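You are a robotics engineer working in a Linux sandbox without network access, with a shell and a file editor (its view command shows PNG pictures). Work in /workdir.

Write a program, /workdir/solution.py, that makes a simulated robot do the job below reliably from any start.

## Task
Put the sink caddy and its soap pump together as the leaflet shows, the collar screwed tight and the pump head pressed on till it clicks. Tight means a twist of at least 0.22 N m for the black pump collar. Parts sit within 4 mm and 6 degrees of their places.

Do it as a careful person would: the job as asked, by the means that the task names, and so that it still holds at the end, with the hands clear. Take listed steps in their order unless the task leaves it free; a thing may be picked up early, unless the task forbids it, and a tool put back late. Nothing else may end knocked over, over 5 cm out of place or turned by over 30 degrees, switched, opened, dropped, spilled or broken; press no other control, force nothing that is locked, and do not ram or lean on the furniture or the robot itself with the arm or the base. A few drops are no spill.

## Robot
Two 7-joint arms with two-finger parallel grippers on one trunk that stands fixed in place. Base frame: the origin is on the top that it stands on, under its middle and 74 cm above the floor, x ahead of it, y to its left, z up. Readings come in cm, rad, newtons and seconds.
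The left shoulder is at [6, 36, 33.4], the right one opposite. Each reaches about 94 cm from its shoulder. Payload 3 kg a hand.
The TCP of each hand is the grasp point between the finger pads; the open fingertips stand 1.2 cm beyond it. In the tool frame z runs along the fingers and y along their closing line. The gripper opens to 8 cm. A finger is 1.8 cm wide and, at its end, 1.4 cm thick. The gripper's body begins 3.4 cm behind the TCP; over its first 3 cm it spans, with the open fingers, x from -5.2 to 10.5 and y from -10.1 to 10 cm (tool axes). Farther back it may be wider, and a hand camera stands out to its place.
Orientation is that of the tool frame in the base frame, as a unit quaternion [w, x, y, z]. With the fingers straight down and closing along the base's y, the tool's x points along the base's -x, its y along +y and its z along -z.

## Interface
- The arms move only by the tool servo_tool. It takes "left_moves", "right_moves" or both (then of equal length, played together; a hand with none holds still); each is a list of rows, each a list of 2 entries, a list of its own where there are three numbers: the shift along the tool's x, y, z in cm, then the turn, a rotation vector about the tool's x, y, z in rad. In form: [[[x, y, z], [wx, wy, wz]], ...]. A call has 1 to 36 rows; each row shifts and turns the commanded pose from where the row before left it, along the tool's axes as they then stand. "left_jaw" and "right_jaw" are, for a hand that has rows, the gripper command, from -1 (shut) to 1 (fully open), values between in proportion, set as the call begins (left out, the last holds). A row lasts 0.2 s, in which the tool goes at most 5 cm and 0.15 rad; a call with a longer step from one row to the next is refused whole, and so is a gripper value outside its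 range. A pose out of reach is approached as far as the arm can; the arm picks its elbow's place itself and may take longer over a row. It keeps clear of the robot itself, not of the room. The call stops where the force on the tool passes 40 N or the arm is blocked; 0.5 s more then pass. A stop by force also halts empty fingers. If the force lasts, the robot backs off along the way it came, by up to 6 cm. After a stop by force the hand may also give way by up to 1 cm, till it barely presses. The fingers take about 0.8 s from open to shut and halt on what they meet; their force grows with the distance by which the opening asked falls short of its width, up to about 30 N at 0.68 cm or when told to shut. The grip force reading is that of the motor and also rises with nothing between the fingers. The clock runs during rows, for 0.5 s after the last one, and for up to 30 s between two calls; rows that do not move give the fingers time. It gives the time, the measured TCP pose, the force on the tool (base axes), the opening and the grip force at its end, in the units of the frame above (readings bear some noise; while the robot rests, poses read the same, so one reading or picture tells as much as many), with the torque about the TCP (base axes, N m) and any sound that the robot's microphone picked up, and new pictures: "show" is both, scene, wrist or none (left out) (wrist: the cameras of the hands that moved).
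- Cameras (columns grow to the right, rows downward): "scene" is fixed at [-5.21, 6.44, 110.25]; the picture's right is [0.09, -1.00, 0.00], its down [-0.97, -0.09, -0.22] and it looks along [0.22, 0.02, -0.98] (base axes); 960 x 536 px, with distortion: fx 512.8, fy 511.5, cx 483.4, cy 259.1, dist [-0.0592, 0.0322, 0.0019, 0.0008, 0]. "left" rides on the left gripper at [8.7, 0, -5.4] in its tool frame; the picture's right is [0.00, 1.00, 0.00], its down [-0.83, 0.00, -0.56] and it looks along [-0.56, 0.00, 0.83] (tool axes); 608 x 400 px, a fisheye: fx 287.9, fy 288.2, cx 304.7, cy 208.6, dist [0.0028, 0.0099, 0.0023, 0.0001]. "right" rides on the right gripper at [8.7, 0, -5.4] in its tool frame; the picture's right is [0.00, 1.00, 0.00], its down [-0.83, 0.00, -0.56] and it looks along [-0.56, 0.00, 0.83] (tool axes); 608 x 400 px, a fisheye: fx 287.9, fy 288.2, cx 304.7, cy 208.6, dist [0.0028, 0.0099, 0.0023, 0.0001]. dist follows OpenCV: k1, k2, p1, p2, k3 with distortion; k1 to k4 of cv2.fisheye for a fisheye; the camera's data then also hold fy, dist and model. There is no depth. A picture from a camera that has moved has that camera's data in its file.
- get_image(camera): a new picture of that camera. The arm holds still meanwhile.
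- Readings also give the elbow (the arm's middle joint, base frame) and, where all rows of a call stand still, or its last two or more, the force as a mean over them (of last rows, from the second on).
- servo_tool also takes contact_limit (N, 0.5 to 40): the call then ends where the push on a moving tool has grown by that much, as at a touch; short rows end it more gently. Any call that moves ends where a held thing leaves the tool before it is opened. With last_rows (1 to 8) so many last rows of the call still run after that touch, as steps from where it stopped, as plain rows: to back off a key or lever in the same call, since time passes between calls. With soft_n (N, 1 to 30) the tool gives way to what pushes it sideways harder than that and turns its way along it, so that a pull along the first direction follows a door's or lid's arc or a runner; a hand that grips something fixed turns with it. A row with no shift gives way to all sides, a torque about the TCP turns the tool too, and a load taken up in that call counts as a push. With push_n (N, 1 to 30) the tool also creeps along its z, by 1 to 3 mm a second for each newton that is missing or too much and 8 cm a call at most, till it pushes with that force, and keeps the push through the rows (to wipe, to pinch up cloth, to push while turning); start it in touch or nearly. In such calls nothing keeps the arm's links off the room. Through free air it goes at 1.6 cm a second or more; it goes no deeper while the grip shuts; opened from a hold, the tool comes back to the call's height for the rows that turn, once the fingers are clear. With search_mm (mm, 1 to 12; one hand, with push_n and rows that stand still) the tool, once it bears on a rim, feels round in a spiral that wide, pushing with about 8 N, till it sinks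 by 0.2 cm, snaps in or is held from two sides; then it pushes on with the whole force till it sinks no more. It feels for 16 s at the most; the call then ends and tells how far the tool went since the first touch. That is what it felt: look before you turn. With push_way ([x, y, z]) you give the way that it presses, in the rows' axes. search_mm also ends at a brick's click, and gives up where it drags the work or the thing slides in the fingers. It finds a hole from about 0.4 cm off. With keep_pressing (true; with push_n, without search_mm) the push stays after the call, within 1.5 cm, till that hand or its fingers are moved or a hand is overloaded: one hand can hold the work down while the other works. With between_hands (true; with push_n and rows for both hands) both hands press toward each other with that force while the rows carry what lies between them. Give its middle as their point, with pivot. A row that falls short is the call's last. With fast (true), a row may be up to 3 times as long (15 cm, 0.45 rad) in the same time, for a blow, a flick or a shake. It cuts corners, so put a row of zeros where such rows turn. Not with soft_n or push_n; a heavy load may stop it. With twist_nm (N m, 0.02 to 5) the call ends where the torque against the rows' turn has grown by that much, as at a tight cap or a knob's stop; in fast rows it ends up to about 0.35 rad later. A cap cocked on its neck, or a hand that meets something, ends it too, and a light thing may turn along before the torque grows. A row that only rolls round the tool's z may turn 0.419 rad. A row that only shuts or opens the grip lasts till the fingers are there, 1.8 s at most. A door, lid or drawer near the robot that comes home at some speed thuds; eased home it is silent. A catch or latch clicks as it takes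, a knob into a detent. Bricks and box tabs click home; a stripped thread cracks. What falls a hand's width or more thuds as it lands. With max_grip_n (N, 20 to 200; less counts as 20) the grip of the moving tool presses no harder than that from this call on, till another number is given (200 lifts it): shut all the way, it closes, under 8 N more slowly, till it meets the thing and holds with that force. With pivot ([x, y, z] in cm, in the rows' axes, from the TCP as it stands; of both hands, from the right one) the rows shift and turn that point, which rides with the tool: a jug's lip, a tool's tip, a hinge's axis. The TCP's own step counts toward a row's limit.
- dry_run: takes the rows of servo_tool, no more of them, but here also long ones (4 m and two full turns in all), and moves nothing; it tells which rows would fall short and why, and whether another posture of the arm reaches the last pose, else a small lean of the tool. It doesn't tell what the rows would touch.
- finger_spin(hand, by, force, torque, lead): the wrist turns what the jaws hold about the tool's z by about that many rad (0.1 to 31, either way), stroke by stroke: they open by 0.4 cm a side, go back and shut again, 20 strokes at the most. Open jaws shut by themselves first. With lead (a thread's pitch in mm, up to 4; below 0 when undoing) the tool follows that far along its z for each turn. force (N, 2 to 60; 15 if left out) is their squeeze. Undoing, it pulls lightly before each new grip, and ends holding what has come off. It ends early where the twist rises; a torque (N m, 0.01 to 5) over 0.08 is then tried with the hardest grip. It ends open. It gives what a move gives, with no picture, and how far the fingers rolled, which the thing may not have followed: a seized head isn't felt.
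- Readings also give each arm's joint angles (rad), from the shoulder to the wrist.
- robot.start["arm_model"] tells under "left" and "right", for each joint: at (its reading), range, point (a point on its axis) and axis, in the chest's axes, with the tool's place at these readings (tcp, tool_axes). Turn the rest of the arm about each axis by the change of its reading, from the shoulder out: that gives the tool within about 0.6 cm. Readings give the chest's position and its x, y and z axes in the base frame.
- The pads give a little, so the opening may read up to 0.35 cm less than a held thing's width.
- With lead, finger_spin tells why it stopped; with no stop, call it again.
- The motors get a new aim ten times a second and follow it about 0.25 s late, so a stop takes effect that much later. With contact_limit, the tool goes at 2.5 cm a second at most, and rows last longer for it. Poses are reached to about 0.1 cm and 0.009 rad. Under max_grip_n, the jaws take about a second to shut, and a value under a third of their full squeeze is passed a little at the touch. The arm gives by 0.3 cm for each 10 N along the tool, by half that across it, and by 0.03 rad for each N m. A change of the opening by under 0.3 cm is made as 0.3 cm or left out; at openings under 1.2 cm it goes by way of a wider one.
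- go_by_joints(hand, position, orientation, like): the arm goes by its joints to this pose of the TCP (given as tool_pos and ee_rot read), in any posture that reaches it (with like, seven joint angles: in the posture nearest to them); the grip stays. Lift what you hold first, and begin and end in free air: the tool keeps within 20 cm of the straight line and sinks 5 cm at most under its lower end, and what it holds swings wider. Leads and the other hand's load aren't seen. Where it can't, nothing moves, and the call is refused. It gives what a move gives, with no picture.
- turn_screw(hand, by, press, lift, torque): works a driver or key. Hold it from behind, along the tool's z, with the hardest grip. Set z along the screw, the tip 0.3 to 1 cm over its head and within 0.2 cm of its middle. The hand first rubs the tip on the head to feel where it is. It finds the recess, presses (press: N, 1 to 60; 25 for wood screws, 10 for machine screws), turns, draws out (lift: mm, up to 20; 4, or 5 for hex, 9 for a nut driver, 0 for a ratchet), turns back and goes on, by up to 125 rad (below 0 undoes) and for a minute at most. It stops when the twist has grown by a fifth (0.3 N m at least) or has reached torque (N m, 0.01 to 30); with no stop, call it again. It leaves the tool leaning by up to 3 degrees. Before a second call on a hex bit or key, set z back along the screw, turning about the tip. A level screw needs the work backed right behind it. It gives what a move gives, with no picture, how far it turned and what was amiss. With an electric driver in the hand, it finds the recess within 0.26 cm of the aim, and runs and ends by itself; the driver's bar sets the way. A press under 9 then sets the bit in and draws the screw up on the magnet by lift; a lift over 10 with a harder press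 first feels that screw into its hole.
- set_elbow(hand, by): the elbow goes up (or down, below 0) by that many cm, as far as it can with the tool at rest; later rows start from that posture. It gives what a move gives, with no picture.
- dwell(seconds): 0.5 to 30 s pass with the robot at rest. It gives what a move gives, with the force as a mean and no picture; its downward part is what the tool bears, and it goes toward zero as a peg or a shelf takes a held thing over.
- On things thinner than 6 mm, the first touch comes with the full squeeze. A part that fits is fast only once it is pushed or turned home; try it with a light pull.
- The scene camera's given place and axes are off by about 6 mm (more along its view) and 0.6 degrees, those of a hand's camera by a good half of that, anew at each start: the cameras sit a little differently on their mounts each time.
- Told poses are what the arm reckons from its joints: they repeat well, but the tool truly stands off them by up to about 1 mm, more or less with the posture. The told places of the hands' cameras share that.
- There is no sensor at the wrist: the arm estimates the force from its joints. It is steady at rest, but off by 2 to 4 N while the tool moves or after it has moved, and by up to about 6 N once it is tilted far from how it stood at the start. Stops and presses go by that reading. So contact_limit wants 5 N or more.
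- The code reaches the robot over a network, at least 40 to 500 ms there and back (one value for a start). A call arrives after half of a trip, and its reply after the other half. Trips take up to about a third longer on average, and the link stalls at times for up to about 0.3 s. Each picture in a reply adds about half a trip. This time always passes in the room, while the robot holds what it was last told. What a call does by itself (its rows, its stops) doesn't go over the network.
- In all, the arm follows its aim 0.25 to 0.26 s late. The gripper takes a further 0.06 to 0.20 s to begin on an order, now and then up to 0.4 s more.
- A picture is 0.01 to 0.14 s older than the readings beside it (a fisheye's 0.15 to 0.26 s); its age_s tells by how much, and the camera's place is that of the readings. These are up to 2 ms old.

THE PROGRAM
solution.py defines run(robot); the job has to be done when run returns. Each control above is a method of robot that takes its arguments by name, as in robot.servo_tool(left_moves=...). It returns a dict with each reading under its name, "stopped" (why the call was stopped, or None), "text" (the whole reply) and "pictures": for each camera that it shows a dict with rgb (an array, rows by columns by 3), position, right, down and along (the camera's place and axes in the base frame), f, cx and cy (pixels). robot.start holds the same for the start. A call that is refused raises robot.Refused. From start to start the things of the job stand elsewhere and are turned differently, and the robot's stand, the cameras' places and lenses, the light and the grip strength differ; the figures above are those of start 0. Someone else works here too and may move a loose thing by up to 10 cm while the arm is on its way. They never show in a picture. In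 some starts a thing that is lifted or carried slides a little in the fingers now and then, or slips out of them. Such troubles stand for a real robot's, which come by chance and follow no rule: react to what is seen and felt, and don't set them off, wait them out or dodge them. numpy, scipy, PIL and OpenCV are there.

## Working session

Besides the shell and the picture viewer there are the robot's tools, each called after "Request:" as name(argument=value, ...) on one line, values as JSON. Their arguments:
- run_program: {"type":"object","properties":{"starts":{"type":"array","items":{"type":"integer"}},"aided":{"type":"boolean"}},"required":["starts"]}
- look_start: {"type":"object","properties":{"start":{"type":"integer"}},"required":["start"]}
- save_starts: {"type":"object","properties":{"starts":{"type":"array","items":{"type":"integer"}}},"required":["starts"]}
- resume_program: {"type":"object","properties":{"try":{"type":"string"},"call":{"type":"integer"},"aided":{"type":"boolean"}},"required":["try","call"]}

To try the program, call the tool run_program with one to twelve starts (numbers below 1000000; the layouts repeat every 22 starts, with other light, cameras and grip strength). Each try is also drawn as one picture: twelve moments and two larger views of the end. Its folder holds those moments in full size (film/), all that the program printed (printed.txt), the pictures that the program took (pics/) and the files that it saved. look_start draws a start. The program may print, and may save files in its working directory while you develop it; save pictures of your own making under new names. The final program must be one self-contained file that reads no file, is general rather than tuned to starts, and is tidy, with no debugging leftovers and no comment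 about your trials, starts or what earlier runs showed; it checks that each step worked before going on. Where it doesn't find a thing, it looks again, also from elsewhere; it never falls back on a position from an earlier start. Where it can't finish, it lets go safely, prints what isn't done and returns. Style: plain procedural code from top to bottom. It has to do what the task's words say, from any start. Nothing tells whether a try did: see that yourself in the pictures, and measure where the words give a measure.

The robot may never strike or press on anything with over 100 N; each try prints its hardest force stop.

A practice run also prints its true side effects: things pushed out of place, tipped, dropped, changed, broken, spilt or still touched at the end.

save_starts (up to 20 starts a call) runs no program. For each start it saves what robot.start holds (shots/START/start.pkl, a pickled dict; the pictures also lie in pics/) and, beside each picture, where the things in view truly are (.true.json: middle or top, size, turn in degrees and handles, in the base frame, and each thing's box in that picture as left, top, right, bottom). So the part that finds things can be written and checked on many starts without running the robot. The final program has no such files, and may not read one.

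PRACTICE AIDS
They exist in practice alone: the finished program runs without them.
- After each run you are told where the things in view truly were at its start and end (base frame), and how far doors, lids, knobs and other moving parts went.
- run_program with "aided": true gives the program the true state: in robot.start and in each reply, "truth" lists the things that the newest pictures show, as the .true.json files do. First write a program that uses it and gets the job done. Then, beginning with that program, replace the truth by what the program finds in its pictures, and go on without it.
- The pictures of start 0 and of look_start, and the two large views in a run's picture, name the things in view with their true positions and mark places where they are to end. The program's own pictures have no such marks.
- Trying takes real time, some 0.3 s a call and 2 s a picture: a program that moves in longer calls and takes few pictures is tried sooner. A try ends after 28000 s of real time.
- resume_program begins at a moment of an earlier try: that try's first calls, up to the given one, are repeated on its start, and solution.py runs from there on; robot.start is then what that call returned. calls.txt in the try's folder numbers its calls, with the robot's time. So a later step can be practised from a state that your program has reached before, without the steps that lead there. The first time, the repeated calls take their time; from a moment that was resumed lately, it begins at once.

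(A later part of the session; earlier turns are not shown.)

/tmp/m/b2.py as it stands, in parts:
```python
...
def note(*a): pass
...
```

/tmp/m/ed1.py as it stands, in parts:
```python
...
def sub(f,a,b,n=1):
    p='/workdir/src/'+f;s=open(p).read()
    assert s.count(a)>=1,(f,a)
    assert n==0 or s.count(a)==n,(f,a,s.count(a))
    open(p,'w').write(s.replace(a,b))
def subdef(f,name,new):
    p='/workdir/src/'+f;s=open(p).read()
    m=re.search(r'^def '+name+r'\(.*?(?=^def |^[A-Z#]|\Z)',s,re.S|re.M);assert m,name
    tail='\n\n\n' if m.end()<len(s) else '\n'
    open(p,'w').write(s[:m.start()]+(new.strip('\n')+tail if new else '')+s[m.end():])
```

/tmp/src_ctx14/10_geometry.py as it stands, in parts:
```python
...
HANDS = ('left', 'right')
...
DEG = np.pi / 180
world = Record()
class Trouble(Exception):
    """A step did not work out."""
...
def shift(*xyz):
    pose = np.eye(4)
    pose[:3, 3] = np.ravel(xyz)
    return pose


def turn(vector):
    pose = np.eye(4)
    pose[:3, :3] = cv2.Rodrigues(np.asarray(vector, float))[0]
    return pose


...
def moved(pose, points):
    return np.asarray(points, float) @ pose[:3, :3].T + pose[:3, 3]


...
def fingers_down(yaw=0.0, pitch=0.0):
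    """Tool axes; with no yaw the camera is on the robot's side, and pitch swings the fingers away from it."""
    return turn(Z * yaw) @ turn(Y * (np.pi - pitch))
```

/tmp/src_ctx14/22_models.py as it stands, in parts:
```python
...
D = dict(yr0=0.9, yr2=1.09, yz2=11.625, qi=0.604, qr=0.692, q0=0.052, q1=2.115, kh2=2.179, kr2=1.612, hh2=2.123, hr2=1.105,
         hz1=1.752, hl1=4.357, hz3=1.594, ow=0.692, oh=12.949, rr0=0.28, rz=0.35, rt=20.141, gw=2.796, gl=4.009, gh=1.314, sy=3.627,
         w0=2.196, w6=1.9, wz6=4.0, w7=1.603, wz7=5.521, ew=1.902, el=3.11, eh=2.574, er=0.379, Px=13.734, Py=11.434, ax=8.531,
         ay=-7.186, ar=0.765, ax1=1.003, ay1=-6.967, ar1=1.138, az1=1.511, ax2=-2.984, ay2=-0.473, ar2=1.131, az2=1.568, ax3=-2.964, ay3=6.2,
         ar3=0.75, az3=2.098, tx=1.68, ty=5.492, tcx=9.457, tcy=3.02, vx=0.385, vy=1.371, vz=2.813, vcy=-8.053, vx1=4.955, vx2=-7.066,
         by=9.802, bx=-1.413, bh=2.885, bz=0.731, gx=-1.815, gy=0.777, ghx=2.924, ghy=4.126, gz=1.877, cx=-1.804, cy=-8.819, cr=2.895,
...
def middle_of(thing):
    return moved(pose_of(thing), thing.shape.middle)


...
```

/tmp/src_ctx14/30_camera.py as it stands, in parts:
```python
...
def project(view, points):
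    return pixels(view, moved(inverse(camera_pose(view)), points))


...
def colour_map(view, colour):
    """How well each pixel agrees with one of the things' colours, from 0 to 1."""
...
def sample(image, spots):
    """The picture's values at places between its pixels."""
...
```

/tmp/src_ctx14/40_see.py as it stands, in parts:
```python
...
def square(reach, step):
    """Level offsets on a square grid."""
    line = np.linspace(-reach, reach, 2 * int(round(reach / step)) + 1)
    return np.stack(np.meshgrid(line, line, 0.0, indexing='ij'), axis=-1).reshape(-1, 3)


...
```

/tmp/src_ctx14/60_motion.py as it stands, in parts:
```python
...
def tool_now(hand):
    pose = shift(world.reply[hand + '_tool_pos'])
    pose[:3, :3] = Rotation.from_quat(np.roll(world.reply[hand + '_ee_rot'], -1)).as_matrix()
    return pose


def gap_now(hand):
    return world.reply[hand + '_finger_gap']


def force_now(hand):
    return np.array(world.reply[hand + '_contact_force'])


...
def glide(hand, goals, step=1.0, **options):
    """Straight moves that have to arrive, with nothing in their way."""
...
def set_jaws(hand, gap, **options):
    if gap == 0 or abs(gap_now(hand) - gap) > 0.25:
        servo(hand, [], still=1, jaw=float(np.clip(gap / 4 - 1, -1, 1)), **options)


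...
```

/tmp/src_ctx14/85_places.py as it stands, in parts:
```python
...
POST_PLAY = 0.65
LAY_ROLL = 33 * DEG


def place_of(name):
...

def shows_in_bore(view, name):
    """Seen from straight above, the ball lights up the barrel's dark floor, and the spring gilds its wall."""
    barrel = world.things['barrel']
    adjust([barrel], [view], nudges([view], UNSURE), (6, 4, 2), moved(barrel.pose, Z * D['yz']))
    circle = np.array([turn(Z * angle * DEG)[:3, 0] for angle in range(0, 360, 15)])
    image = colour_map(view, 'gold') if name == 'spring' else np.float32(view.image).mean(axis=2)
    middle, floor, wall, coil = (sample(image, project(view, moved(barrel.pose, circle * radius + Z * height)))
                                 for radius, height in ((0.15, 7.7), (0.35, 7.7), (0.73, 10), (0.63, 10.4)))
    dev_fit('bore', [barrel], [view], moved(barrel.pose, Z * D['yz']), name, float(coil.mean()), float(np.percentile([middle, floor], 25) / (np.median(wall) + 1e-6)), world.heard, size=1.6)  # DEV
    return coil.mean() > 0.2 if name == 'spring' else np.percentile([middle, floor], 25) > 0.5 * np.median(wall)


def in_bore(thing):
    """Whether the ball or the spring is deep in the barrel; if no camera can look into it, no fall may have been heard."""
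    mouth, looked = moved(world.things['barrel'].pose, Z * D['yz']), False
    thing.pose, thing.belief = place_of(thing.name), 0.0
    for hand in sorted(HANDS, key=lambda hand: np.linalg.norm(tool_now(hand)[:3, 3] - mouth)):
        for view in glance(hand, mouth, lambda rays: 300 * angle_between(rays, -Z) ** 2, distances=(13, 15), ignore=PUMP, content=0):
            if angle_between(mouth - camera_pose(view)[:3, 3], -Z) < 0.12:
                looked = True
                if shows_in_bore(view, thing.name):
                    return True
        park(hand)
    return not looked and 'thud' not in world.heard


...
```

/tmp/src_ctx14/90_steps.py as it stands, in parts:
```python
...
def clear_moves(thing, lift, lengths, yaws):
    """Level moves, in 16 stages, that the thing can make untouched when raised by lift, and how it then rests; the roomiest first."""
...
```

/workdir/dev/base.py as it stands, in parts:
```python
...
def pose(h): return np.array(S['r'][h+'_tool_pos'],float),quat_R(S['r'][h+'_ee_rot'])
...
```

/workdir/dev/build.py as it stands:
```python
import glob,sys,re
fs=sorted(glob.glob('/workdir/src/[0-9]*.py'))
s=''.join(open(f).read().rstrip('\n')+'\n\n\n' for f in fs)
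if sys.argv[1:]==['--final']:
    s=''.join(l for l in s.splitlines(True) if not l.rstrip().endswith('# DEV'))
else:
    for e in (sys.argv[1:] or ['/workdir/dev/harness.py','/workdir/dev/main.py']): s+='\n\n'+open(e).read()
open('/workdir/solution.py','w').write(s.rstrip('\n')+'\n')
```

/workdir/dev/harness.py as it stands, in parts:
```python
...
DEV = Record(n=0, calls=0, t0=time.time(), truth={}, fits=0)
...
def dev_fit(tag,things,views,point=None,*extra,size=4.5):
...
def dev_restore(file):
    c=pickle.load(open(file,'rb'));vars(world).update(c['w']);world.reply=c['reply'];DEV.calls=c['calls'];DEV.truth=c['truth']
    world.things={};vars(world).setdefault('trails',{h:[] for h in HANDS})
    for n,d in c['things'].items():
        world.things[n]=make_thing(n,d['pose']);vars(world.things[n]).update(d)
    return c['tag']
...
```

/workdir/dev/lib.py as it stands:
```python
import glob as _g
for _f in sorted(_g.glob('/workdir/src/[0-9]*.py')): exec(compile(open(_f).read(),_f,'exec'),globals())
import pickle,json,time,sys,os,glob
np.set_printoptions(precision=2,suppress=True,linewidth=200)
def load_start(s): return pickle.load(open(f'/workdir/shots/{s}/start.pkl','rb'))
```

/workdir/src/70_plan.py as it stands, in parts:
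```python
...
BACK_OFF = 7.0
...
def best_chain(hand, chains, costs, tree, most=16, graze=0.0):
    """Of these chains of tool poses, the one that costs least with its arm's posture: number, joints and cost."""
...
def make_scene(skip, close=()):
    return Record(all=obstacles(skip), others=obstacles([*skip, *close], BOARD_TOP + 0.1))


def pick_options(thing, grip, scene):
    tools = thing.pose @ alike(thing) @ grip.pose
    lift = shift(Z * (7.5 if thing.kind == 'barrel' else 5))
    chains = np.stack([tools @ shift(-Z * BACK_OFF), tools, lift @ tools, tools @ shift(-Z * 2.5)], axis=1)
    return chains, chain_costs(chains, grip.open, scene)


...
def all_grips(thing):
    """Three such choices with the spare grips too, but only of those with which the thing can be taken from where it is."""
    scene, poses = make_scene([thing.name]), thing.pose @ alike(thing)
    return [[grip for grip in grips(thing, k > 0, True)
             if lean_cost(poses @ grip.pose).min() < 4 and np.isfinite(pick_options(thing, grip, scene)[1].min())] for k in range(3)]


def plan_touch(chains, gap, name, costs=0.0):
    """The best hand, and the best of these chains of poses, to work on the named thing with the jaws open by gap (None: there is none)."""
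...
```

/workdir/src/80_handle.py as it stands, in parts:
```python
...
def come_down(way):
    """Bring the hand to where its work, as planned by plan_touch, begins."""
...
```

View /tmp/a.png

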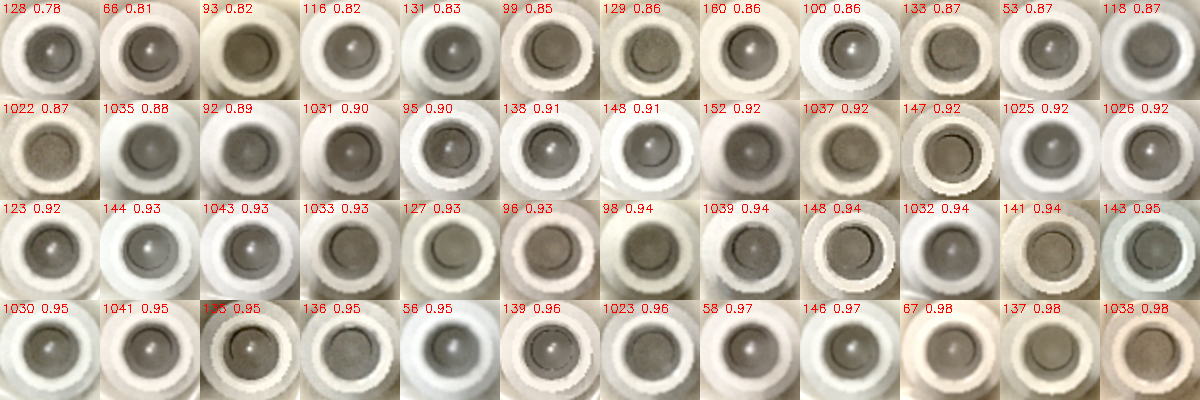

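```bash
cd /workdir; python - <<'E'
exec(open('/tmp/m/ed1.py').read())
subdef('85_places.py','shows_in_bore','''
def on_ring(view, image, feet, radius, height):
    """The picture's values on a level ring above each of these points."""
    return sample(image, project(view, feet[..., None, :] + RING * radius + Z * height))


def look_into_bore(view):
    """Which things show in the barrel, whose mouth is a dark disc in a pale rim, and to which side a spring hangs over that rim.

    Seen from straight above, the ball lights up the barrel's dark floor, and the spring gilds its wall."""
    light, gold = np.float32(view.image).mean(axis=2), colour_map(view, 'gold')
    feet = world.things['barrel'].pose[:3, 3] + square(0.7, 0.04)
    foot = feet[np.argmax((on_ring(view, light, feet, 0.92, D['yz']) - on_ring(view, light, feet, 0.62, D['yz'])).mean(axis=1))]
    middle, floor, wall = (on_ring(view, light, foot, radius, height) for radius, height in ((0.15, 7.7), (0.35, 7.7), (0.73, 10)))
    coil, rim = (on_ring(view, gold, foot, radius, height) for radius, height in ((0.63, 10.4), (0.98, D['yz'])))
    shows = {'ball': np.percentile([middle, floor], 25) > 0.5 * np.median(wall), 'spring': coil.mean() > 0.45}
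    dev_fit('bore', [world.things['barrel']], [view], foot + Z * D['yz'], shows, float(coil.mean()), rim @ RING / len(RING), world.heard, size=1.6)  # DEV
    return shows, rim @ RING / len(RING)


def right_spring(mouth, overhang):
    """Pinch a spring that has jammed aslant in the barrel's mouth upright, so that it drops in."""
    yaws = np.arctan2(overhang[1], overhang[0]) + np.array([90, 270, 65, 115, 245, 295]) * DEG
    hand = come_down(plan_touch(np.array([[shift(mouth + Z * 1.45) @ fingers_down(yaw)] for yaw in yaws]), 4.2, 'barrel', np.arange(6) // 2))
    for gap in (1.4, 4.2):
        set_jaws(hand, gap)
        note('pinch', gap_now(hand), force_now(hand), world.heard)  # DEV
    glide(hand, [shift(Z * BACK_OFF) @ tool_now(hand)])
''')
sub('85_places.py','''                looked = True
                if shows_in_bore(view, thing.name):
                    return True
''','''                looked, (shows, overhang) = True, look_into_bore(view)
                if thing.name == 'spring' and np.linalg.norm(overhang) > 0.08:
                    right_spring(mouth, overhang)
                    raise Trouble("the spring had jammed in the barrel's mouth")
                if shows[thing.name]:
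                    return True
''')
sub('85_places.py',"LAY_ROLL = 33 * DEG\n","LAY_ROLL = 33 * DEG\nRING = np.array([turn(Z * angle * DEG)[:3, 0] for angle in range(0, 360, 15)])\n")
import pickle
E
cat src/50_arm.py | sed -n 1,5p; grep -n "def set_jaws" -A22 src/60_motion.py; ls runs/030_start1038/ck_*; sed -n 186,196p runs/030_start1038/calls.txt | cut -c1-200
```

```text
# ---------------------------------------------------------------- the arms' reach and room

def make_arm(hand, reply):
    """The arm's joints, and a row of balls (link, middle, radius) that covers its links."""
    model = reply['arm_model'][hand]
218:def set_jaws(hand, gap, **options):
219-    if gap == 0 or abs(gap_now(hand) - gap) > 0.25:
220-        servo(hand, [], still=1, jaw=float(np.clip(gap / 4 - 1, -1, 1)), **options)
221-
222-
223-def take_view(camera):
224-    view = make_view(world.robot.get_image(camera=camera)['pictures'][camera], camera if camera in HANDS else None)
225-    dev_view(view)  # DEV
226-    return view
227-
228-
229-def wake(robot):
230-    world.robot, world.reply, world.things, world.random = robot, robot.start, {}, np.random.default_rng(1)
231-    world.arms = {hand: make_arm(hand, robot.start) for hand in HANDS}
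232-    world.aims = {hand: tool_now(hand) for hand in HANDS}
233-    world.lenses = {hand: inverse(tool_now(hand)) @ told_camera(robot.start['pictures'][hand]) for hand in HANDS}
234-    world.mounts = {hand: np.eye(4) for hand in HANDS}
235-    world.whites = {camera: [] for camera in (None, *HANDS)}
236-    world.samples = {hand: variant(make_view(robot.start['pictures'][hand], hand), slopes=None) for hand in HANDS}
237-    world.parked, world.trails, world.heard = {hand: False for hand in HANDS}, {hand: [] for hand in HANDS}, ''
238-    world.troubles, world.doubts, world.decoys, world.built = [], [], [], []
239-    world.origin, world.floor, world.lowest = np.array([28.0, -5.0, 0.0]), 26.0, 26.0
240-
runs/030_start1038/ck_0042.pkl
runs/030_start1038/ck_0075.pkl
runs/030_start1038/ck_0104.pkl
runs/030_start1038/ck_0129.pkl
runs/030_start1038/ck_0161.pkl
runs/030_start1038/ck_0192.pkl
186 494.4 s servo_tool
187 496.2 s servo_tool
188 498.7 s servo_tool
189 499.8 s servo_tool
190 502.1 s servo_tool
191 504.2 s go_by_joints
192 504.6 s get_image
193 508.4 s go_by_joints
194 514.7 s go_by_joints
195 515.1 s get_image
196 520.2 s go_by_joints
```

```bash
cd /workdir; OPENBLAS_NUM_THREADS=1 python - <<'E'
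exec(open('dev/lib.py').read());exec(open('dev/harness.py').read())
c=pickle.load(open('runs/030_start1038/ck_0192.pkl','rb'));print(c['w']['built']);c['w']['built'].remove('spring');c['tag']='spring'
pickle.dump(c,open('/workdir/dev/ck_spring.pkl','wb'))
E
echo /workdir/dev/ck_spring.pkl > resume.txt; echo bottle,barrel,ball,spring,plunger > order.txt; echo '{"max":4,"cap":800}' > modes.json; python dev/build.py; python -c "import ast;ast.parse(open('solution.py').read())"
```

```text
['bottle', 'barrel', 'ball', 'spring']
```

Request:
resume_program(try="030_start1038", call=192)

```text
start 1038: the program ran to its end; ended at 824 s after 96 calls; force stops 0; side effects: none; picture: runs/031_start1038/film.png
truly, at the start (base frame, cm): square soap bottle middle [35.2, 54.1, 6.6], turned 127.0 degrees; white pump barrel middle [41.1, 37.9, 6.7], turned -89.0 degrees; steel valve ball middle [43.6, 56.3, 1.5], turned -132.0 degrees; pump spring middle [46.2, 39.4, 1.9], turned -52.0 degrees; pump plunger middle [35.7, 30.1, 0.6], turned -22.0 degrees; square rail post middle [41.8, -9.3, 7.5], turned 0.0 degrees; square rail post middle [41.9, -15.7, 7.5], turned 0.0 degrees; steel cloth rail middle [30.9, -23.7, 2.7], turned -90.0 degrees; slatted drip grid middle [19.1, -9.1, 1.5], turned 117.0 degrees; scouring stone middle [5.7, -15.6, 1.3], turned -115.0 degrees; orange brush cup middle [31.5, -5.8, 2.9], turned 10.0 degrees; wooden palm brush middle [45.2, -21.6, 4.5], turned -178.0 degrees; caddy leaflet middle [58.4, 13.0, 13.3], turned -89.0 degrees; blue pump board middle [32.5, 45.0, 2.5], turned -89.0 degrees; blue caddy board middle [32.4, -15.6, 1.4], turned -90.0 degrees; green caddy base middle [29.0, 15.8, 1.2], turned -90.0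 degrees
truly, at the end (base frame, cm): square soap bottle middle [27.5, 25.6, 6.4], turned 180.0 degrees; white pump barrel middle [27.5, 25.7, 7.5], turned 180.0 degrees; pump plunger middle [14.8, 25.7, 0.6], turned 37.0 degrees; square rail post middle [41.8, -9.3, 7.5], turned 0.0 degrees; square rail post middle [41.9, -15.7, 7.5], turned 0.0 degrees; steel cloth rail middle [30.9, -23.7, 2.7], turned -90.0 degrees; slatted drip grid middle [19.1, -9.1, 1.5], turned 117.0 degrees; scouring stone middle [5.7, -15.6, 1.3], turned -115.0 degrees; orange brush cup middle [31.5, -5.8, 2.9], turned 10.0 degrees; wooden palm brush middle [45.2, -21.6, 4.5], turned -178.0 degrees; blue pump board middle [32.5, 45.0, 2.5], turned -89.0 degrees; caddy leaflet middle [58.4, 13.0, 13.3], turned -89.0 degrees; blue caddy board middle [32.4, -15.6, 1.4], turned -90.0 degrees
plunger: there is no way to grip the plunger
plunger: there is no way to grip the plunger
plunger: there is no way to grip the plunger
 in('TROUBLE','search','plan') and world.reply['t']>json.load(open('/workdir/modes.json')).get('cap',1e9): raise Abort('too long')
                                                                                                                      ^^^^^^^^^^^^^^^^^^^^^^^
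<run_path>.Abort: too long

t 824 cpu 344 calls 288
```

```bash
cd /workdir; cut -c1-250 runs/031_start1038/log.txt | head -70; ls runs/031_start1038/f*.jpg
```

```text
[192 t504 r671] resumed spring 505.6 504.2
[192 t504 r671] === MARK spring
[192 t504 r673] watch left 2.77 [33.85 23.81 19.13] [ 0.37 -0.36  0.03  2.82  0.05  0.95  0.1 ]
[194 t511 r680] bore barrel [27.54 25.83  7.49] s0.62 lean[-0.1  -0.03] {'ball': np.False_, 'spring': np.True_} 0.81 [0. 0. 0.]  TRUE 
[194 t511 r680] === MARK plunger
[195 t515 r685] watch left 4.83 [22.19  9.25 21.14] [ 0.95 -0.23 -0.03  2.63  0.2   1.24 -2.86]
[197 t522 r697] watch left 6.5 [23.37 25.55 16.09] [ 0.48 -0.2  -0.05  2.81  0.12  1.3   0.1 ]
[201 t532 r709] watch left 7.17 [15.96  0.01 17.68] [ 1.47 -0.22 -0.24  2.78  0.36  0.63  1.2 ]
[204 t539 r717]   try plunger [13.72 28.11  0.6 ] 0.42 [15.06 25.92  0.61] 3
[204 t539 r717] search plunger 0.42 [15.06 25.92  0.61] 94.37 TRUE 
[204 t539 r720] watch left 4.75 [18.64 11.47 13.66] [ 1.13  0.07  0.03  2.58 -0.11  1.28 -0.07]
[207 t547 r730] watch left 6.12 [25.17 41.57 10.36] [-0.28  0.    0.    2.82 -0.01  1.11 -0.  ]
[210 t554 r740]   try plunger [13.66 26.85  0.6 ] 0.44 [15.08 25.96  0.61] 2
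[210 t554 r740] search plunger 0.44 [15.08 25.96  0.61] 94.42 TRUE 
[210 t554 r743] plan plunger None
[210 t554 r832] TROUBLE plunger there is no way to grip the plunger 
[212 t587 r854] watch left 4.73 [30.32 21.59 16.8 ] [ 0.49 -0.   -0.05  2.56  0.13  1.37  0.1 ]
[215 t592 r862] watch left 7.32 [15.35 15.77 21.14] [ 2.12 -0.78 -0.91  2.84 -0.6   1.5  -2.92]
[217 t600 r872] watch left 7.59 [25.79 42.79 13.25] [-0.32 -0.08  0.01  2.79 -0.03  1.22 -0.02]
[219 t608 r881]   try plunger [13.58 26.96  0.6 ] 0.41 [15.08 25.87  0.61] 3
[219 t608 r881] search plunger 0.41 [15.08 25.87  0.61] 94.5 TRUE 
[219 t608 r884] watch left 4.46 [21.06 14.92  9.27] [ 0.97  0.16  0.01  2.63 -0.05  1.14 -0.02]
[222 t618 r896] watch left 6.26 [25.2  41.52 10.36] [-0.28  0.    0.    2.82 -0.01  1.11 -0.  ]
[225 t624 r905]   try plunger [13.68 27.27  0.6 ] 0.44 [15.13 25.94  0.61] 2
[225 t624 r905] search plunger 0.44 [15.13 25.94  0.61] 94.45 TRUE 
[225 t624 r908] plan plunger None
[225 t624 r988] TROUBLE plunger there is no way to grip the plunger 
[227 t657 r1017] watch left 4.76 [30.98 25.67 16.8 ] [ 0.22 -0.04  0.05  2.61  0.19  1.35  0.14]
[230 t661 r1025] watch left 6.55 [15.69  5.52 13.24] [ 1.2   0.16 -0.07  2.47  0.26  1.28  0.17]
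[233 t667 r1034] watch left 8.02 [21.12 44.98 13.25] [-0.53 -0.16  0.    2.89 -0.01  1.2  -0.  ]
[237 t675 r1045]   try plunger [13.63 26.94  0.6 ] 0.48 [15.04 25.91  0.61] 3
[237 t675 r1045] search plunger 0.48 [15.04 25.91  0.61] 94.67 TRUE 
[237 t675 r1047] watch left 4.52 [29.93 25.62 13.66] [ 0.34  0.02 -0.06  2.65  0.21  1.25  0.13]
[240 t683 r1059] watch left 6.2 [17.57 17.61 13.09] [ 1.09 -0.06  0.03  2.78 -0.14  1.21 -3.23]
[243 t693 r1072]   try plunger [13.64 27.3   0.6 ] 0.41 [15.12 25.78  0.6 ] 2
[243 t693 r1072] search plunger 0.42 [15.12 25.78  0.6 ] 94.03 TRUE 
[243 t693 r1073]   try plunger [13.63 27.44  0.6 ] 0.48 [15.04 25.91  0.61] 3
[243 t693 r1073] search plunger 0.48 [15.04 25.91  0.61] 94.68 TRUE 
[243 t693 r1077] watch left 4.93 [27.54 15.08 13.61] [ 0.84 -0.1   0.08  2.75 -0.37  0.95 -0.36]
[245 t705 r1093] watch left 6.94 [25.16 41.55 10.37] [-0.28  0.    0.    2.82 -0.01  1.11 -0.  ]
[248 t713 r1103] search plunger 0.47 [15.04 25.9   0.61] 94.46 TRUE 
[248 t713 r1108] plan plunger None
[248 t713 r1191] TROUBLE plunger there is no way to grip the plunger 
[251 t748 r1221] watch left 5.29 [23.12 48.69 22.7 ] [-0.23 -0.37 -0.27  2.74 -0.22  1.54 -0.08]
[253 t750 r1226] watch left 6.33 [34.36 35.81 25.05] [-0.03 -0.37 -0.03  2.65  0.09  1.38  0.16]
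[255 t754 r1232] watch left 5.35 [34.7  46.51 25.87] [-0.17 -0.52 -0.14  2.74 -0.15  1.17 -0.2 ]
[257 t758 r1238] watch left 5.61 [38.9  49.21 21.53] [-0.2  -0.26 -0.17  2.64 -0.08  1.02 -0.05]
[259 t763 r1243] watch left 5.38 [30.08 47.09 19.3 ] [-0.54 -0.15 -0.1   2.65  0.28  1.38  0.26]
[261 t766 r1250] watch left 6.8 [40.22 23.64 19.35] [ 0.34 -0.31  0.    2.82  0.    0.64 -0.44]
[264 t773 r1258] watch left 5.86 [31.53 14.81 20.14] [ 0.64 -0.14 -0.03  2.57  0.18  1.22  0.24]
[267 t779 r1265] watch left 5.95 [31.5   1.78 19.44] [ 0.93 -0.13  0.    2.62  0.    0.65  0.93]
[271 t788 r1274] watch right 5.22 [ 26.72 -11.79  23.24] [ 0.78 -0.26 -0.04  2.6   0.23  1.28  0.36]
[273 t792 r1279] watch right 6.12 [33.15 -3.49 24.7 ] [ 0.82 -0.21 -0.03  2.54  0.32  0.91  1.11]
[275 t795 r1284] watch right 5.3 [ 34.51 -14.89  25.77] [ 0.59 -0.36 -0.01  2.62  0.15  1.11  0.49]
[277 t800 r1289] watch right 5.14 [36.54 -7.28 23.77] [ 0.75 -0.25  0.    2.61  0.    0.78  0.23]
[279 t803 r1294] watch right 5.13 [22.61 -3.59 23.88] [ 1.16 -0.33  0.02  2.66 -0.24  0.99 -0.76]
[281 t807 r1299] watch right 5.34 [28.7   8.49 18.81] [ 1.1   0.08  0.    2.39 -0.    0.68 -0.47]
[283 t810 r1304] watch right 5.49 [26.48 16.09 20.1 ] [ 1.16  0.26 -0.02  2.07  0.3   0.95  0.94]
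[285 t816 r1312] watch right 6.12 [27.39 17.76 20.1 ] [ 1.2   0.23 -0.06  2.16  0.41  0.7   1.63]
[288 t824 r1327] base [28.87 15.8   1.16] -0.08 0.72 0.78 21719.41 
[288 t824 r1328] search pump board 0.73 [32.48 45.03  2.44] 0.12 TRUE 
[288 t824 r1328] Traceback (most recent call last):
  File "solution.py", line 2876, in run
    _run(Spy(robot))
    ~~~~^^^^^^^^^^^^
  File "solution.py", line 2732, in run
    build()
    ~~~~~^^
  File "solution.py", line 2704, in build
    if not persist(install, name, 16):
runs/031_start1038/f0194_bore.jpg
```

```bash
cd /workdir; rm -f order.txt resume.txt; sed -n 49,80p runs/030_start1038/log.txt | cut -c1-230; cat src/50_arm.py | sed -n '/def foot_room/,/^def [a-z_]*(/p' | head -30; grep -n "def wall_room" -A12 src/*.py; grep -n "def on_table" -A8 src/*.py
```

```text
[42 t75 r479]   try plunger [35.47 32.03  0.6 ] 0.57 [35.6  30.16  0.61] 4
[42 t75 r479] search plunger 0.57 [35.6  30.16  0.61] 94.57 TRUE 
[42 t75 r551]   try bottle [37.47 56.03  5.8 ] 0.71 [35.21 54.16  6.62] 4
[42 t75 r552] search bottle 0.71 [35.21 54.16  6.62] 0.07 TRUE 
[42 t75 r612]   try head [11.97 50.03  1.7 ] 0.53 [12.55 50.1   1.17] 4
[42 t75 r612] search head 0.53 [12.55 50.1   1.17] 0.02 TRUE 
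[42 t75 r626]   try ball [43.97 57.53  1.  ] 0.85 [43.62 56.3   1.45] 4
[42 t75 r627] search ball 0.85 [43.62 56.3   1.45] 28.0 TRUE 
[42 t75 r627] === MARK free
[42 t75 r715] watch left 4.54 [40.49 30.44 23.13] [ 0.16 -0.31 -0.02  2.64  0.04  1.07 -3.02]
[44 t110 r767] watch left 5.7 [30.93 16.58 17.68] [ 0.64 -0.29 -0.02  2.8   0.11  0.88  0.28]
[46 t120 r785] watch left 6.77 [43.06 44.61 14.97] [-0.18 -0.14 -0.08  2.8   0.56  0.47 -1.8 ]
[50 t128 r807]   try plunger [35.6  32.16  0.6 ] 0.45 [35.76 30.16  0.61] 3
[50 t128 r807] search plunger 0.45 [35.76 30.16  0.61] 94.32 TRUE 
[50 t128 r813] watch left 3.35 [37.86 29.29 12.13] [ 0.16  0.05  0.11  2.61 -0.16  1.   -3.28]
[54 t140 r839] watch left 4.65 [36.8 35.2 14.9] [-0.03 -0.21 -0.14  2.85  0.61  0.84 -2.49]
[57 t148 r850] search plunger 0.52 [35.77 30.09  0.59] 93.72 TRUE 
[57 t148 r1014] aside plunger [11.68 12.62  0.88] [ 0.71  0.7  -0.08]
[62 t190 r1049] confirm plunger [35.6  30.06  0.58] s0.69 lean[  0.57 -57.17] 0.69 0.52 [0.   0.49 0.59] TRUE 
[64 t194 r1055] confirm plunger [35.6  30.13  0.58] s0.75 lean[  0.41 -57.18] 0.75 0.52 [0.   0.75 0.65] TRUE 
[66 t199 r1059] gripped plunger 1.33 1.44 [-2.2 -1.2 -1.2]
[68 t201 r1064] in hand plunger 0.81 (np.float64(0.81), array([ 0.03,  0.01, -0.04]), -1) (np.float64(0.67), array([-0.09,  0.01,  0.07]), -2)
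[71 t208 r1078] in hand plunger 0.65 (np.float64(0.65), array([ 0.01,  0.  , -0.  ]), -1) (np.float64(0.45), array([-0.18,  0.05,  0.25]), -6)
[71 t208 r1078] base [28.83 16.13  1.16] -0.16 0.61 0.74 260.87 
[75 t216 r1108] === MARK bottle
[75 t216 r1129] plan bottle ('left', np.float64(6.8), array([0.13, 0.  , 8.68]), array([-0.26,  0.  , -0.97]), array([-0.56, -0.11, -0.  ,  2.65,  0.02,  0.86,  0.05]))
[78 t230 r1144] confirm bottle [35.22 54.16  6.64] s0.86 lean[-0.06  0.05] 0.8 0.71 [0.   0.86 0.76] TRUE 
[80 t233 r1150] confirm bottle [35.2  54.15  6.63] s0.79 lean[-0.08  0.01] 0.75 0.71 [0.   0.79 0.69] TRUE 
[82 t239 r1155] gripped bottle 5.59 5.6 [-0.3  0.3  0. ]
[84 t241 r1164] in hand bottle 0.78 (np.float64(0.78), array([ 0.  ,  0.07, -0.07]), 0) (np.float64(0.71), array([-0.  ,  0.07, -0.07]), 0)
[87 t252 r1188] REFUSED go_by_joints it found no way there; nothing moved left [-0.31 -0.34 -0.18  2.8  -0.96  0.37 -0.81] [-0.03 -0.39  0.03  2.72 -1.78 -0.23 -1.06]
[91 t258 r1205] in hand bottle 0.77 (np.float64(0.77), array([ 0.  ,  0.05, -0.02]), 0) (np.float64(0.57), array([0.08, 0.05, 0.01]), -1)
def foot_room(tools):
    """The room between the hand and the zones that the robot keeps free round its arms' feet."""
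    points = np.array([[7.6, 0, -7.4], [-2.3, 0, -5.4], [0, 7.3, -5.6], [0, -7.3, -5.6], [0, 3.7, -5.6], [0, -3.7, -5.6]])
    points = points @ np.swapaxes(tools[:, :3, :3], 1, 2) + tools[:, None, :3, 3]
    points[..., 2] -= np.clip(points[..., 2], 8, 13.5)
    return np.min([np.linalg.norm(points - world.arms[hand].point[0] * [1.02, 0.99, 0], axis=2) for hand in HANDS], axis=(0, 2)) - 13.35


def box_room(points, gap):
src/50_arm.py:103:def wall_room(points):
src/50_arm.py-104-    """The distance to the walls, the wall shelf, what stands on the next table and, till it is found, where the leaflet may be."""
src/50_arm.py-105-    x, y, z = np.moveaxis(points - world.origin, -1, 0)
src/50_arm.py-106-    leaflet = np.max([0.8 * (16 - x) + 0.6 * z, np.abs(y) - 34, z - 26.5], axis=0) + 100 * ('leaflet' in world.things)
src/50_arm.py-107-    panel = np.max([np.abs(x - 1.8) - 2.5, y + 64, z - 52], axis=0)
src/50_arm.py-108-    return np.min([40 - x, 59.5 - y, np.maximum(13 - x, 76 - z), np.maximum(y + 61, z - 30), panel, leaflet], axis=0)
src/50_arm.py-109-
src/50_arm.py-110-
src/50_arm.py-111-def foot_room(tools):
src/50_arm.py-112-    """The room between the hand and the zones that the robot keeps free round its arms' feet."""
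src/50_arm.py-113-    points = np.array([[7.6, 0, -7.4], [-2.3, 0, -5.4], [0, 7.3, -5.6], [0, -7.3, -5.6], [0, 3.7, -5.6], [0, -3.7, -5.6]])
src/50_arm.py-114-    points = points @ np.swapaxes(tools[:, :3, :3], 1, 2) + tools[:, None, :3, 3]
src/50_arm.py-115-    points[..., 2] -= np.clip(points[..., 2], 8, 13.5)
src/40_see.py:43:def on_table(points):
src/40_see.py-44-    """Which points are over the free part of the table."""
src/40_see.py-45-    x, y = (points - world.origin)[:, :2].T
src/40_see.py-46-    feet = [([-1, 0], 9.5)] + [(world.arms[hand].point[0, :2] - [2, 0], 10.5) for hand in HANDS]
src/40_see.py-47-    free = np.all([np.linalg.norm(points[:, :2] - middle, axis=1) > radius for middle, radius in feet], axis=0)
src/40_see.py-48-    return free & (np.abs(y) < 58) & (x < 36) & (points[:, 0] > -3)
src/40_see.py-49-
src/40_see.py-50-
src/40_see.py-51-def square(reach, step):
```

```bash
cd /workdir; cat src/50_arm.py | sed -n 30,215p
```

```text
def link_poses(hand, joints):
    """For rows of joint angles, how each of the eight links has moved."""
    arm = world.arms[hand]
    angle = (np.atleast_2d(joints) - arm.at)[..., None, None]
    cross = np.cross(np.eye(3)[None], arm.axis[:, None])
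    steps = np.tile(np.eye(4), (len(angle), 8, 1, 1))
    steps[:, 1:, :3, :3] = np.eye(3) + np.sin(angle) * cross + (1 - np.cos(angle)) * (cross @ cross)
    steps[:, 1:, :3, 3] = arm.point - (steps[:, 1:, :3, :3] @ arm.point[..., None])[..., 0]
    for link in range(2, 8):
        steps[:, link] = steps[:, link - 1] @ steps[:, link]
    return steps


def tool_poses(hand, joints):
    return link_poses(hand, joints)[:, 7] @ world.arms[hand].tool


def ball_places(hand, joints):
    arm = world.arms[hand]
    links = link_poses(hand, joints)[:, arm.link]
    return (links[..., :3, :3] @ arm.middle[..., None])[..., 0] + links[..., :3, 3]


def solve_joints(hand, goals, seeds, rounds=60, ease=0.0):
    """Joint angles for each goal from its seed, and whether they reach it; ease pulls off the joints' limits."""
    arm = world.arms[hand]
    joints = np.array(np.broadcast_to(seeds, (len(goals), 7)), float)
    for done in range(rounds + 1):
        links = link_poses(hand, joints)
        tool = links[:, 7] @ arm.tool
        miss = np.hstack([(goals[:, :3, 3] - tool[:, :3, 3]) / 30, turn_of(goals @ np.swapaxes(tool * (np.arange(4) < 3), 1, 2))])
        if done == rounds:
            return joints, np.linalg.norm(miss, axis=1) < 0.004
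        axis = (links[:, :7, :3, :3] @ arm.axis[..., None])[..., 0]
        point = (links[:, :7, :3, :3] @ arm.point[..., None])[..., 0] + links[:, :7, :3, 3]
        rates = np.swapaxes(np.concatenate([np.cross(axis, tool[:, None, :3, 3] - point) / 30, axis], axis=2), 1, 2)
        pull = np.exp((arm.low - joints) / 0.15) - np.exp((joints - arm.high) / 0.15)
        pull = pull * ease * (done < rounds - 12)
        rest = miss - (rates @ pull[..., None])[..., 0]
        square = rates @ np.swapaxes(rates, 1, 2) + np.eye(6) * 0.002
        step = pull + (np.swapaxes(rates, 1, 2) @ np.linalg.solve(square, rest[..., None]))[..., 0]
        step *= np.minimum(1, 0.4 / (np.abs(step).max(axis=1, keepdims=True) + 1e-9))
        joints = np.clip(joints + step, arm.low + 0.02, arm.high - 0.02)


@cache
def hand_boxes(gap):
    """Middles and half sizes of boxes, in the tool's axes, that cover the hand with a little to spare."""
    boxes = [((-2.6, -10.5, -10), (2.6, 10.5, -3.15)), ((-3.4, -6, -10), (3.4, 6, -5.5)),
             ((-4.7, -9.3, -15), (4.7, 9.3, -9.8)), ((-1.5, -10.5, -13), (1.5, 10.5, -9.8)),
             ((-5.5, -2.2, -8.5), (-2, 2.2, -3.8)), ((6.5, -2.0, -7.8), (10.8, 2.0, -3.3)), ((2, -1, -10.3), (7.5, 1, -5.7))]
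    for side in (-1, 1):
        boxes += [((-0.95, side * gap / 2, -0.8), (0.95, side * (gap / 2 + 1.45), 1.2)),
                  ((-1.1, side * (gap / 2 + 0.3), -2.0), (1.1, side * (gap / 2 + 2.2), -0.8)),
                  ((-1.2, side * (gap / 2 + 0.6), -3.4), (1.2, side * (gap / 2 + 2.7), -2.0))]
    boxes = np.array(boxes, float)
    return boxes.mean(axis=1), np.abs(boxes[:, 1] - boxes[:, 0]) / 2


def box_corners(middles, halves):
    signs = np.array([[x, y, z] for x in (-1, 1) for y in (-1, 1) for z in (-1, 1)])
    return (middles[:, None] + halves[:, None] * signs).reshape(-1, 3)


def obstacles(skip=(), above=-1.0):
    """Points on all the known things, but those in skip."""
    clouds = [moved(pose_of(t), t.shape.cloud) for t in world.things.values() if t.name not in skip]
    points = np.concatenate(clouds + [[[0, 0, 500]]])
    return cKDTree(points[points[:, 2] > above])


def wall_room(points):
    """The distance to the walls, the wall shelf, what stands on the next table and, till it is found, where the leaflet may be."""
    x, y, z = np.moveaxis(points - world.origin, -1, 0)
    leaflet = np.max([0.8 * (16 - x) + 0.6 * z, np.abs(y) - 34, z - 26.5], axis=0) + 100 * ('leaflet' in world.things)
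    panel = np.max([np.abs(x - 1.8) - 2.5, y + 64, z - 52], axis=0)
    return np.min([40 - x, 59.5 - y, np.maximum(13 - x, 76 - z), np.maximum(y + 61, z - 30), panel, leaflet], axis=0)


def foot_room(tools):
    """The room between the hand and the zones that the robot keeps free round its arms' feet."""
    points = np.array([[7.6, 0, -7.4], [-2.3, 0, -5.4], [0, 7.3, -5.6], [0, -7.3, -5.6], [0, 3.7, -5.6], [0, -3.7, -5.6]])
    points = points @ np.swapaxes(tools[:, :3, :3], 1, 2) + tools[:, None, :3, 3]
    points[..., 2] -= np.clip(points[..., 2], 8, 13.5)
    return np.min([np.linalg.norm(points - world.arms[hand].point[0] * [1.02, 0.99, 0], axis=2) for hand in HANDS], axis=(0, 2)) - 13.35


def box_room(points, gap):
    """The least distance of points, given in the tool's axes, from the hand."""
    x, y, z = points.T.astype(np.float32)
    near = np.flatnonzero((np.abs(x - 2.6) < 12.2) & (np.abs(y) < 14.5) & (np.abs(z + 6.9) < 12.1))
    if len(near) == 0:
        return 4.0
    middles, halves = np.float32(hand_boxes(gap))
    out = [np.abs(values[near] - middles[:, k, None]) - halves[:, k, None] for k, values in enumerate((x, y, z))]
    inside = np.maximum(np.maximum(out[0], out[1]), out[2]).min()
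    return float(inside if inside < 0 else np.sqrt(sum(np.maximum(side, 0) ** 2 for side in out).min()))


def hand_room(tools, gap, tree, load=None):
    """The free room, up to 4 cm, round the hand and the points it carries, for each tool pose."""
    tools = np.asarray(tools)
    corners = box_corners(*hand_boxes(gap))
    hull = np.vstack([[[0, -5, -8], [0, 5, -8], [5, 0, -6], [0, 0, -2]], corners, np.zeros((0, 3)) if load is None else load])
    hull = hull @ np.swapaxes(tools[:, :3, :3], 1, 2) + tools[:, None, :3, 3]
    room = np.minimum(hull[..., 2] - world.floor, wall_room(hull) - 1).min(axis=1).clip(None, foot_room(tools).clip(None, 4))
    close = (tree.query(hull[:, :4], distance_upper_bound=14)[0] < [14, 14, 11, 11.5]).any(axis=1)
    points = tree.data[((tree.data > hull.min(axis=(0, 1)) - 4) & (tree.data < hull.max(axis=(0, 1)) + 4)).all(axis=1)]
    for i in np.flatnonzero(close & (room > -1)):
        room[i] = min(room[i], box_room((points - tools[i, :3, 3]) @ tools[i, :3, :3], gap))
    if load is not None:
        room = np.minimum(room, tree.query(hull[:, -len(load):], distance_upper_bound=4.2)[0].min(axis=1) - 0.2)
    return room


def arms_apart(hand, balls, others):
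    """The room between the arm's balls and the other arm in any of its postures."""
    arm, other = world.arms[hand], world.arms[OTHER[hand]]
    theirs = ball_places(OTHER[hand], others)
    apart = cdist(balls[:, arm.link > 1].reshape(-1, 3), theirs.reshape(-1, 3)) - np.tile(other.radius, len(theirs))
    return (apart.min(axis=1).reshape(len(balls), -1) - arm.radius[arm.link > 1]).min(axis=1) - 1.5


def arm_room(hand, joints, tree, others=None):
    """The free room round the arm's links, for each row of joint angles; others are the other arm's angles."""
    arm = world.arms[hand]
    balls = ball_places(hand, joints)
    links, swinging = (arm.link > 1) & (arm.link < 7), arm.link > 1
    room = np.minimum(wall_room(balls) - 1.5, balls[..., 2] - 0.5 - world.floor)
    room = np.minimum(room, np.minimum(tree.query(balls, distance_upper_bound=16)[0], 16) - np.where(arm.link < 6, 2.2, 0.7))
    room = (room - arm.radius)[:, links].min(axis=1)
    mast = np.hypot(balls[..., 0] + 1, balls[..., 1]) - np.where(balls[..., 2] < 25, 7.5, 4.5) - arm.radius
    apart = arms_apart(hand, balls, joints_now(OTHER[hand]) if others is None else others)
    outer, inner = arm.link >= 5, arm.link <= 1
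    folded = np.linalg.norm(balls[:, outer, None] - balls[:, None, inner], axis=3) - arm.radius[inner]
    folded -= (arm.radius + np.select([arm.link == 5, arm.link == 6], [2.6, 2.0], 1.0))[outer, None]
    return np.min([room, mast[:, swinging].min(axis=1), apart, folded.min(axis=(1, 2))], axis=0)


def posture_cost(hand, joints):
    """Low for postures that are far from the joints' limits and free to move every way."""
    arm = world.arms[hand]
    margin = np.minimum(joints - arm.low, arm.high - joints)
    links = link_poses(hand, joints)
    axis = (links[:, :7, :3, :3] @ arm.axis[..., None])[..., 0]
    point = (links[:, :7, :3, :3] @ arm.point[..., None])[..., 0] + links[:, :7, :3, 3]
    rates = np.concatenate([np.cross(axis, (links[:, 7] @ arm.tool)[:, None, :3, 3] - point) / 30, axis], axis=2)
    freedom = np.linalg.svd(rates, compute_uv=False)[:, -1]
    return (3 * np.exp(-margin / 0.12).sum(axis=1) + 3 * np.exp(-freedom / 0.08)
            + 0.15 * (joints[:, [2, 4]] ** 2).sum(axis=1))


def postures(hand, chains, tree, others=None, graze=0.0):
    """For each chain of nearby tool poses, the best joint angles along it and their cost (inf: out of reach)."""
    arm, now = world.arms[hand], joints_now(hand)
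    chains = np.asarray(chains)
    seeds = np.array([now, [0, 0, 0, 2.3, 0, 0.8, 0]] + [np.array(seed) * [side, 1, side, 1, side, 1, 1] for side in (-1, 1) for seed in (
        [-0.2, 0.35, 0, 2.85, 2.55, -0.05, 0], [-0.4, 0.3, 0, 2.8, 1.5, 0, 0], [-0.8, 0.3, 1, 2.3, 0, 0.7, 0],
        [-0.9, 0.8, 1.2, 2.0, -1.2, 0.9, 0])])
    goals = np.repeat(chains, len(seeds), axis=0)
    joints = np.tile(seeds, (len(chains), 1))
    fresh = np.arange(len(joints)) % len(seeds) > 0
    bearing = np.arctan2(*(goals[:, 0, 1::-1, 3] - arm.point[0, 1::-1]).T) * arm.axis[0, 2]
    joints[fresh, 0] += bearing[fresh]
    roll = turn_of(inverse(tool_poses(hand, joints)) @ goals[:, 0])[:, 2] * np.sign(arm.axis[6] @ arm.tool[:3, 2])
    centre = (arm.low[6] + arm.high[6]) / 2
    joints[fresh, 6] = (centre + (joints[:, 6] + roll - centre + np.pi) % (2 * np.pi) - np.pi)[fresh]
    cost, route = np.zeros(len(joints)), []
    for k in range(chains.shape[1]):
        good = np.isfinite(cost)
        joints = joints.copy()
        if good.any():
            joints[good], reached = solve_joints(hand, goals[good, k], joints[good], 14 if k else 50, 0 if k else 0.25)
            room = arm_room(hand, joints[good], tree, others)
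            here = posture_cost(hand, joints[good]) + 1.5 * np.exp(-room / 2)
            if k:
                here += 3 * np.maximum(np.abs(joints - route[-1])[good].max(axis=1) - 0.5, 0)
            cost[good] = np.where(reached & (room > -3 * graze * bool(k)), np.maximum(cost[good], here), np.inf)
        route.append(joints)
    cost += (0.25 if held_by(hand) else 0.04) * np.abs(route[0] - now).sum(axis=1)
    best = cost.reshape(len(chains), -1).argmin(axis=1) + np.arange(len(chains)) * len(seeds)
    return np.stack(route, axis=1)[best], cost[best]
```

```bash
cd /workdir; for d in runs/02[5-8]_start* runs/030_start*; do grep -E "MARK|END" $d/log.txt | sed -E 's/^\[[0-9]+ t([0-9]+) r[0-9]+\] (=== MARK )?/\1 /' | awk -v d=${d#runs/} '{if(NR>1 && $1-t>330) printf "%s %s %d; ", d, n, $1-t; t=$1; n=$2 $3}'; done; echo; cat > /tmp/m/q1.py <<'E'
exec(open('/workdir/dev/lib.py').read());exec(open('/workdir/dev/harness.py').read())
def note(*a): print(*a)
dev_restore('/workdir/runs/031_start1038/ck_0194.pkl')
w=pickle.load(open('/workdir/runs/031_start1038/w0210.pkl','rb'))
p=world.things['plunger'];p.pose=w['things']['plunger']['pose'];print(middle_of(p),p.pose[:3,2],world.floor)
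scene=make_scene(['plunger']);t0=time.time()
for k,ch in enumerate(all_grips(p)):
    ok=0
    for g in ch[:40]:
        c,co=pick_options(p,g,scene)
        r=[best_chain(h,c,co,scene.all).cost for h in HANDS]
        ok+=np.isfinite(r)
    print(k,len(ch),ok,time.time()-t0,flush=True)
heights = moved(p.pose, p.rough.cloud)[:, 2];heights = heights.min() + 0.4, min(heights.min() + 1.1, heights.max() - 0.4)
print([ (m[-1,:3,3].round(0).tolist()) for m,th in clear_moves(p,0.45,(4,8,12),[0])])
E
OPENBLAS_NUM_THREADS=1 timeout 100 python /tmp/m/q1.py
```

```text
027_start146 head 1312; 027_start148 stone 357; 027_start152 rail 382; 028_start1023 head 365; 028_start1029 free 352; 030_start1033 head 1545; 030_start1035 head 447; 030_start1038 plunger 748; 030_start1042 grid 1104; 030_start1043 stone 979; 
[15.06 25.92  0.61] [ 0.72 -0.69 -0.08] 0.0
0 0 0 7.296771287918091
1 0 0 7.296855926513672
2 0 0 7.2968668937683105
[[-2.0, -12.0, 0.0], [1.0, -8.0, 0.0], [-6.0, -10.0, 0.0], [2.0, -12.0, 0.0], [-1.0, -8.0, 0.0], [4.0, -7.0, 0.0], [3.0, -3.0, 0.0], [2.0, -3.0, 0.0], [-4.0, -7.0, 0.0], [4.0, -1.0, 0.0], [1.0, -4.0, 0.0], [-9.0, -8.0, 0.0], [4.0, 0.0, 0.0], [-1.0, -4.0, 0.0], [6.0, -5.0, 0.0], [6.0, 5.0, 0.0], [6.0, -10.0, 0.0], [4.0, 1.0, 0.0], [-2.0, -3.0, 0.0], [-6.0, -5.0, 0.0], [3.0, 3.0, 0.0], [-3.0, -3.0, 0.0]]
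```

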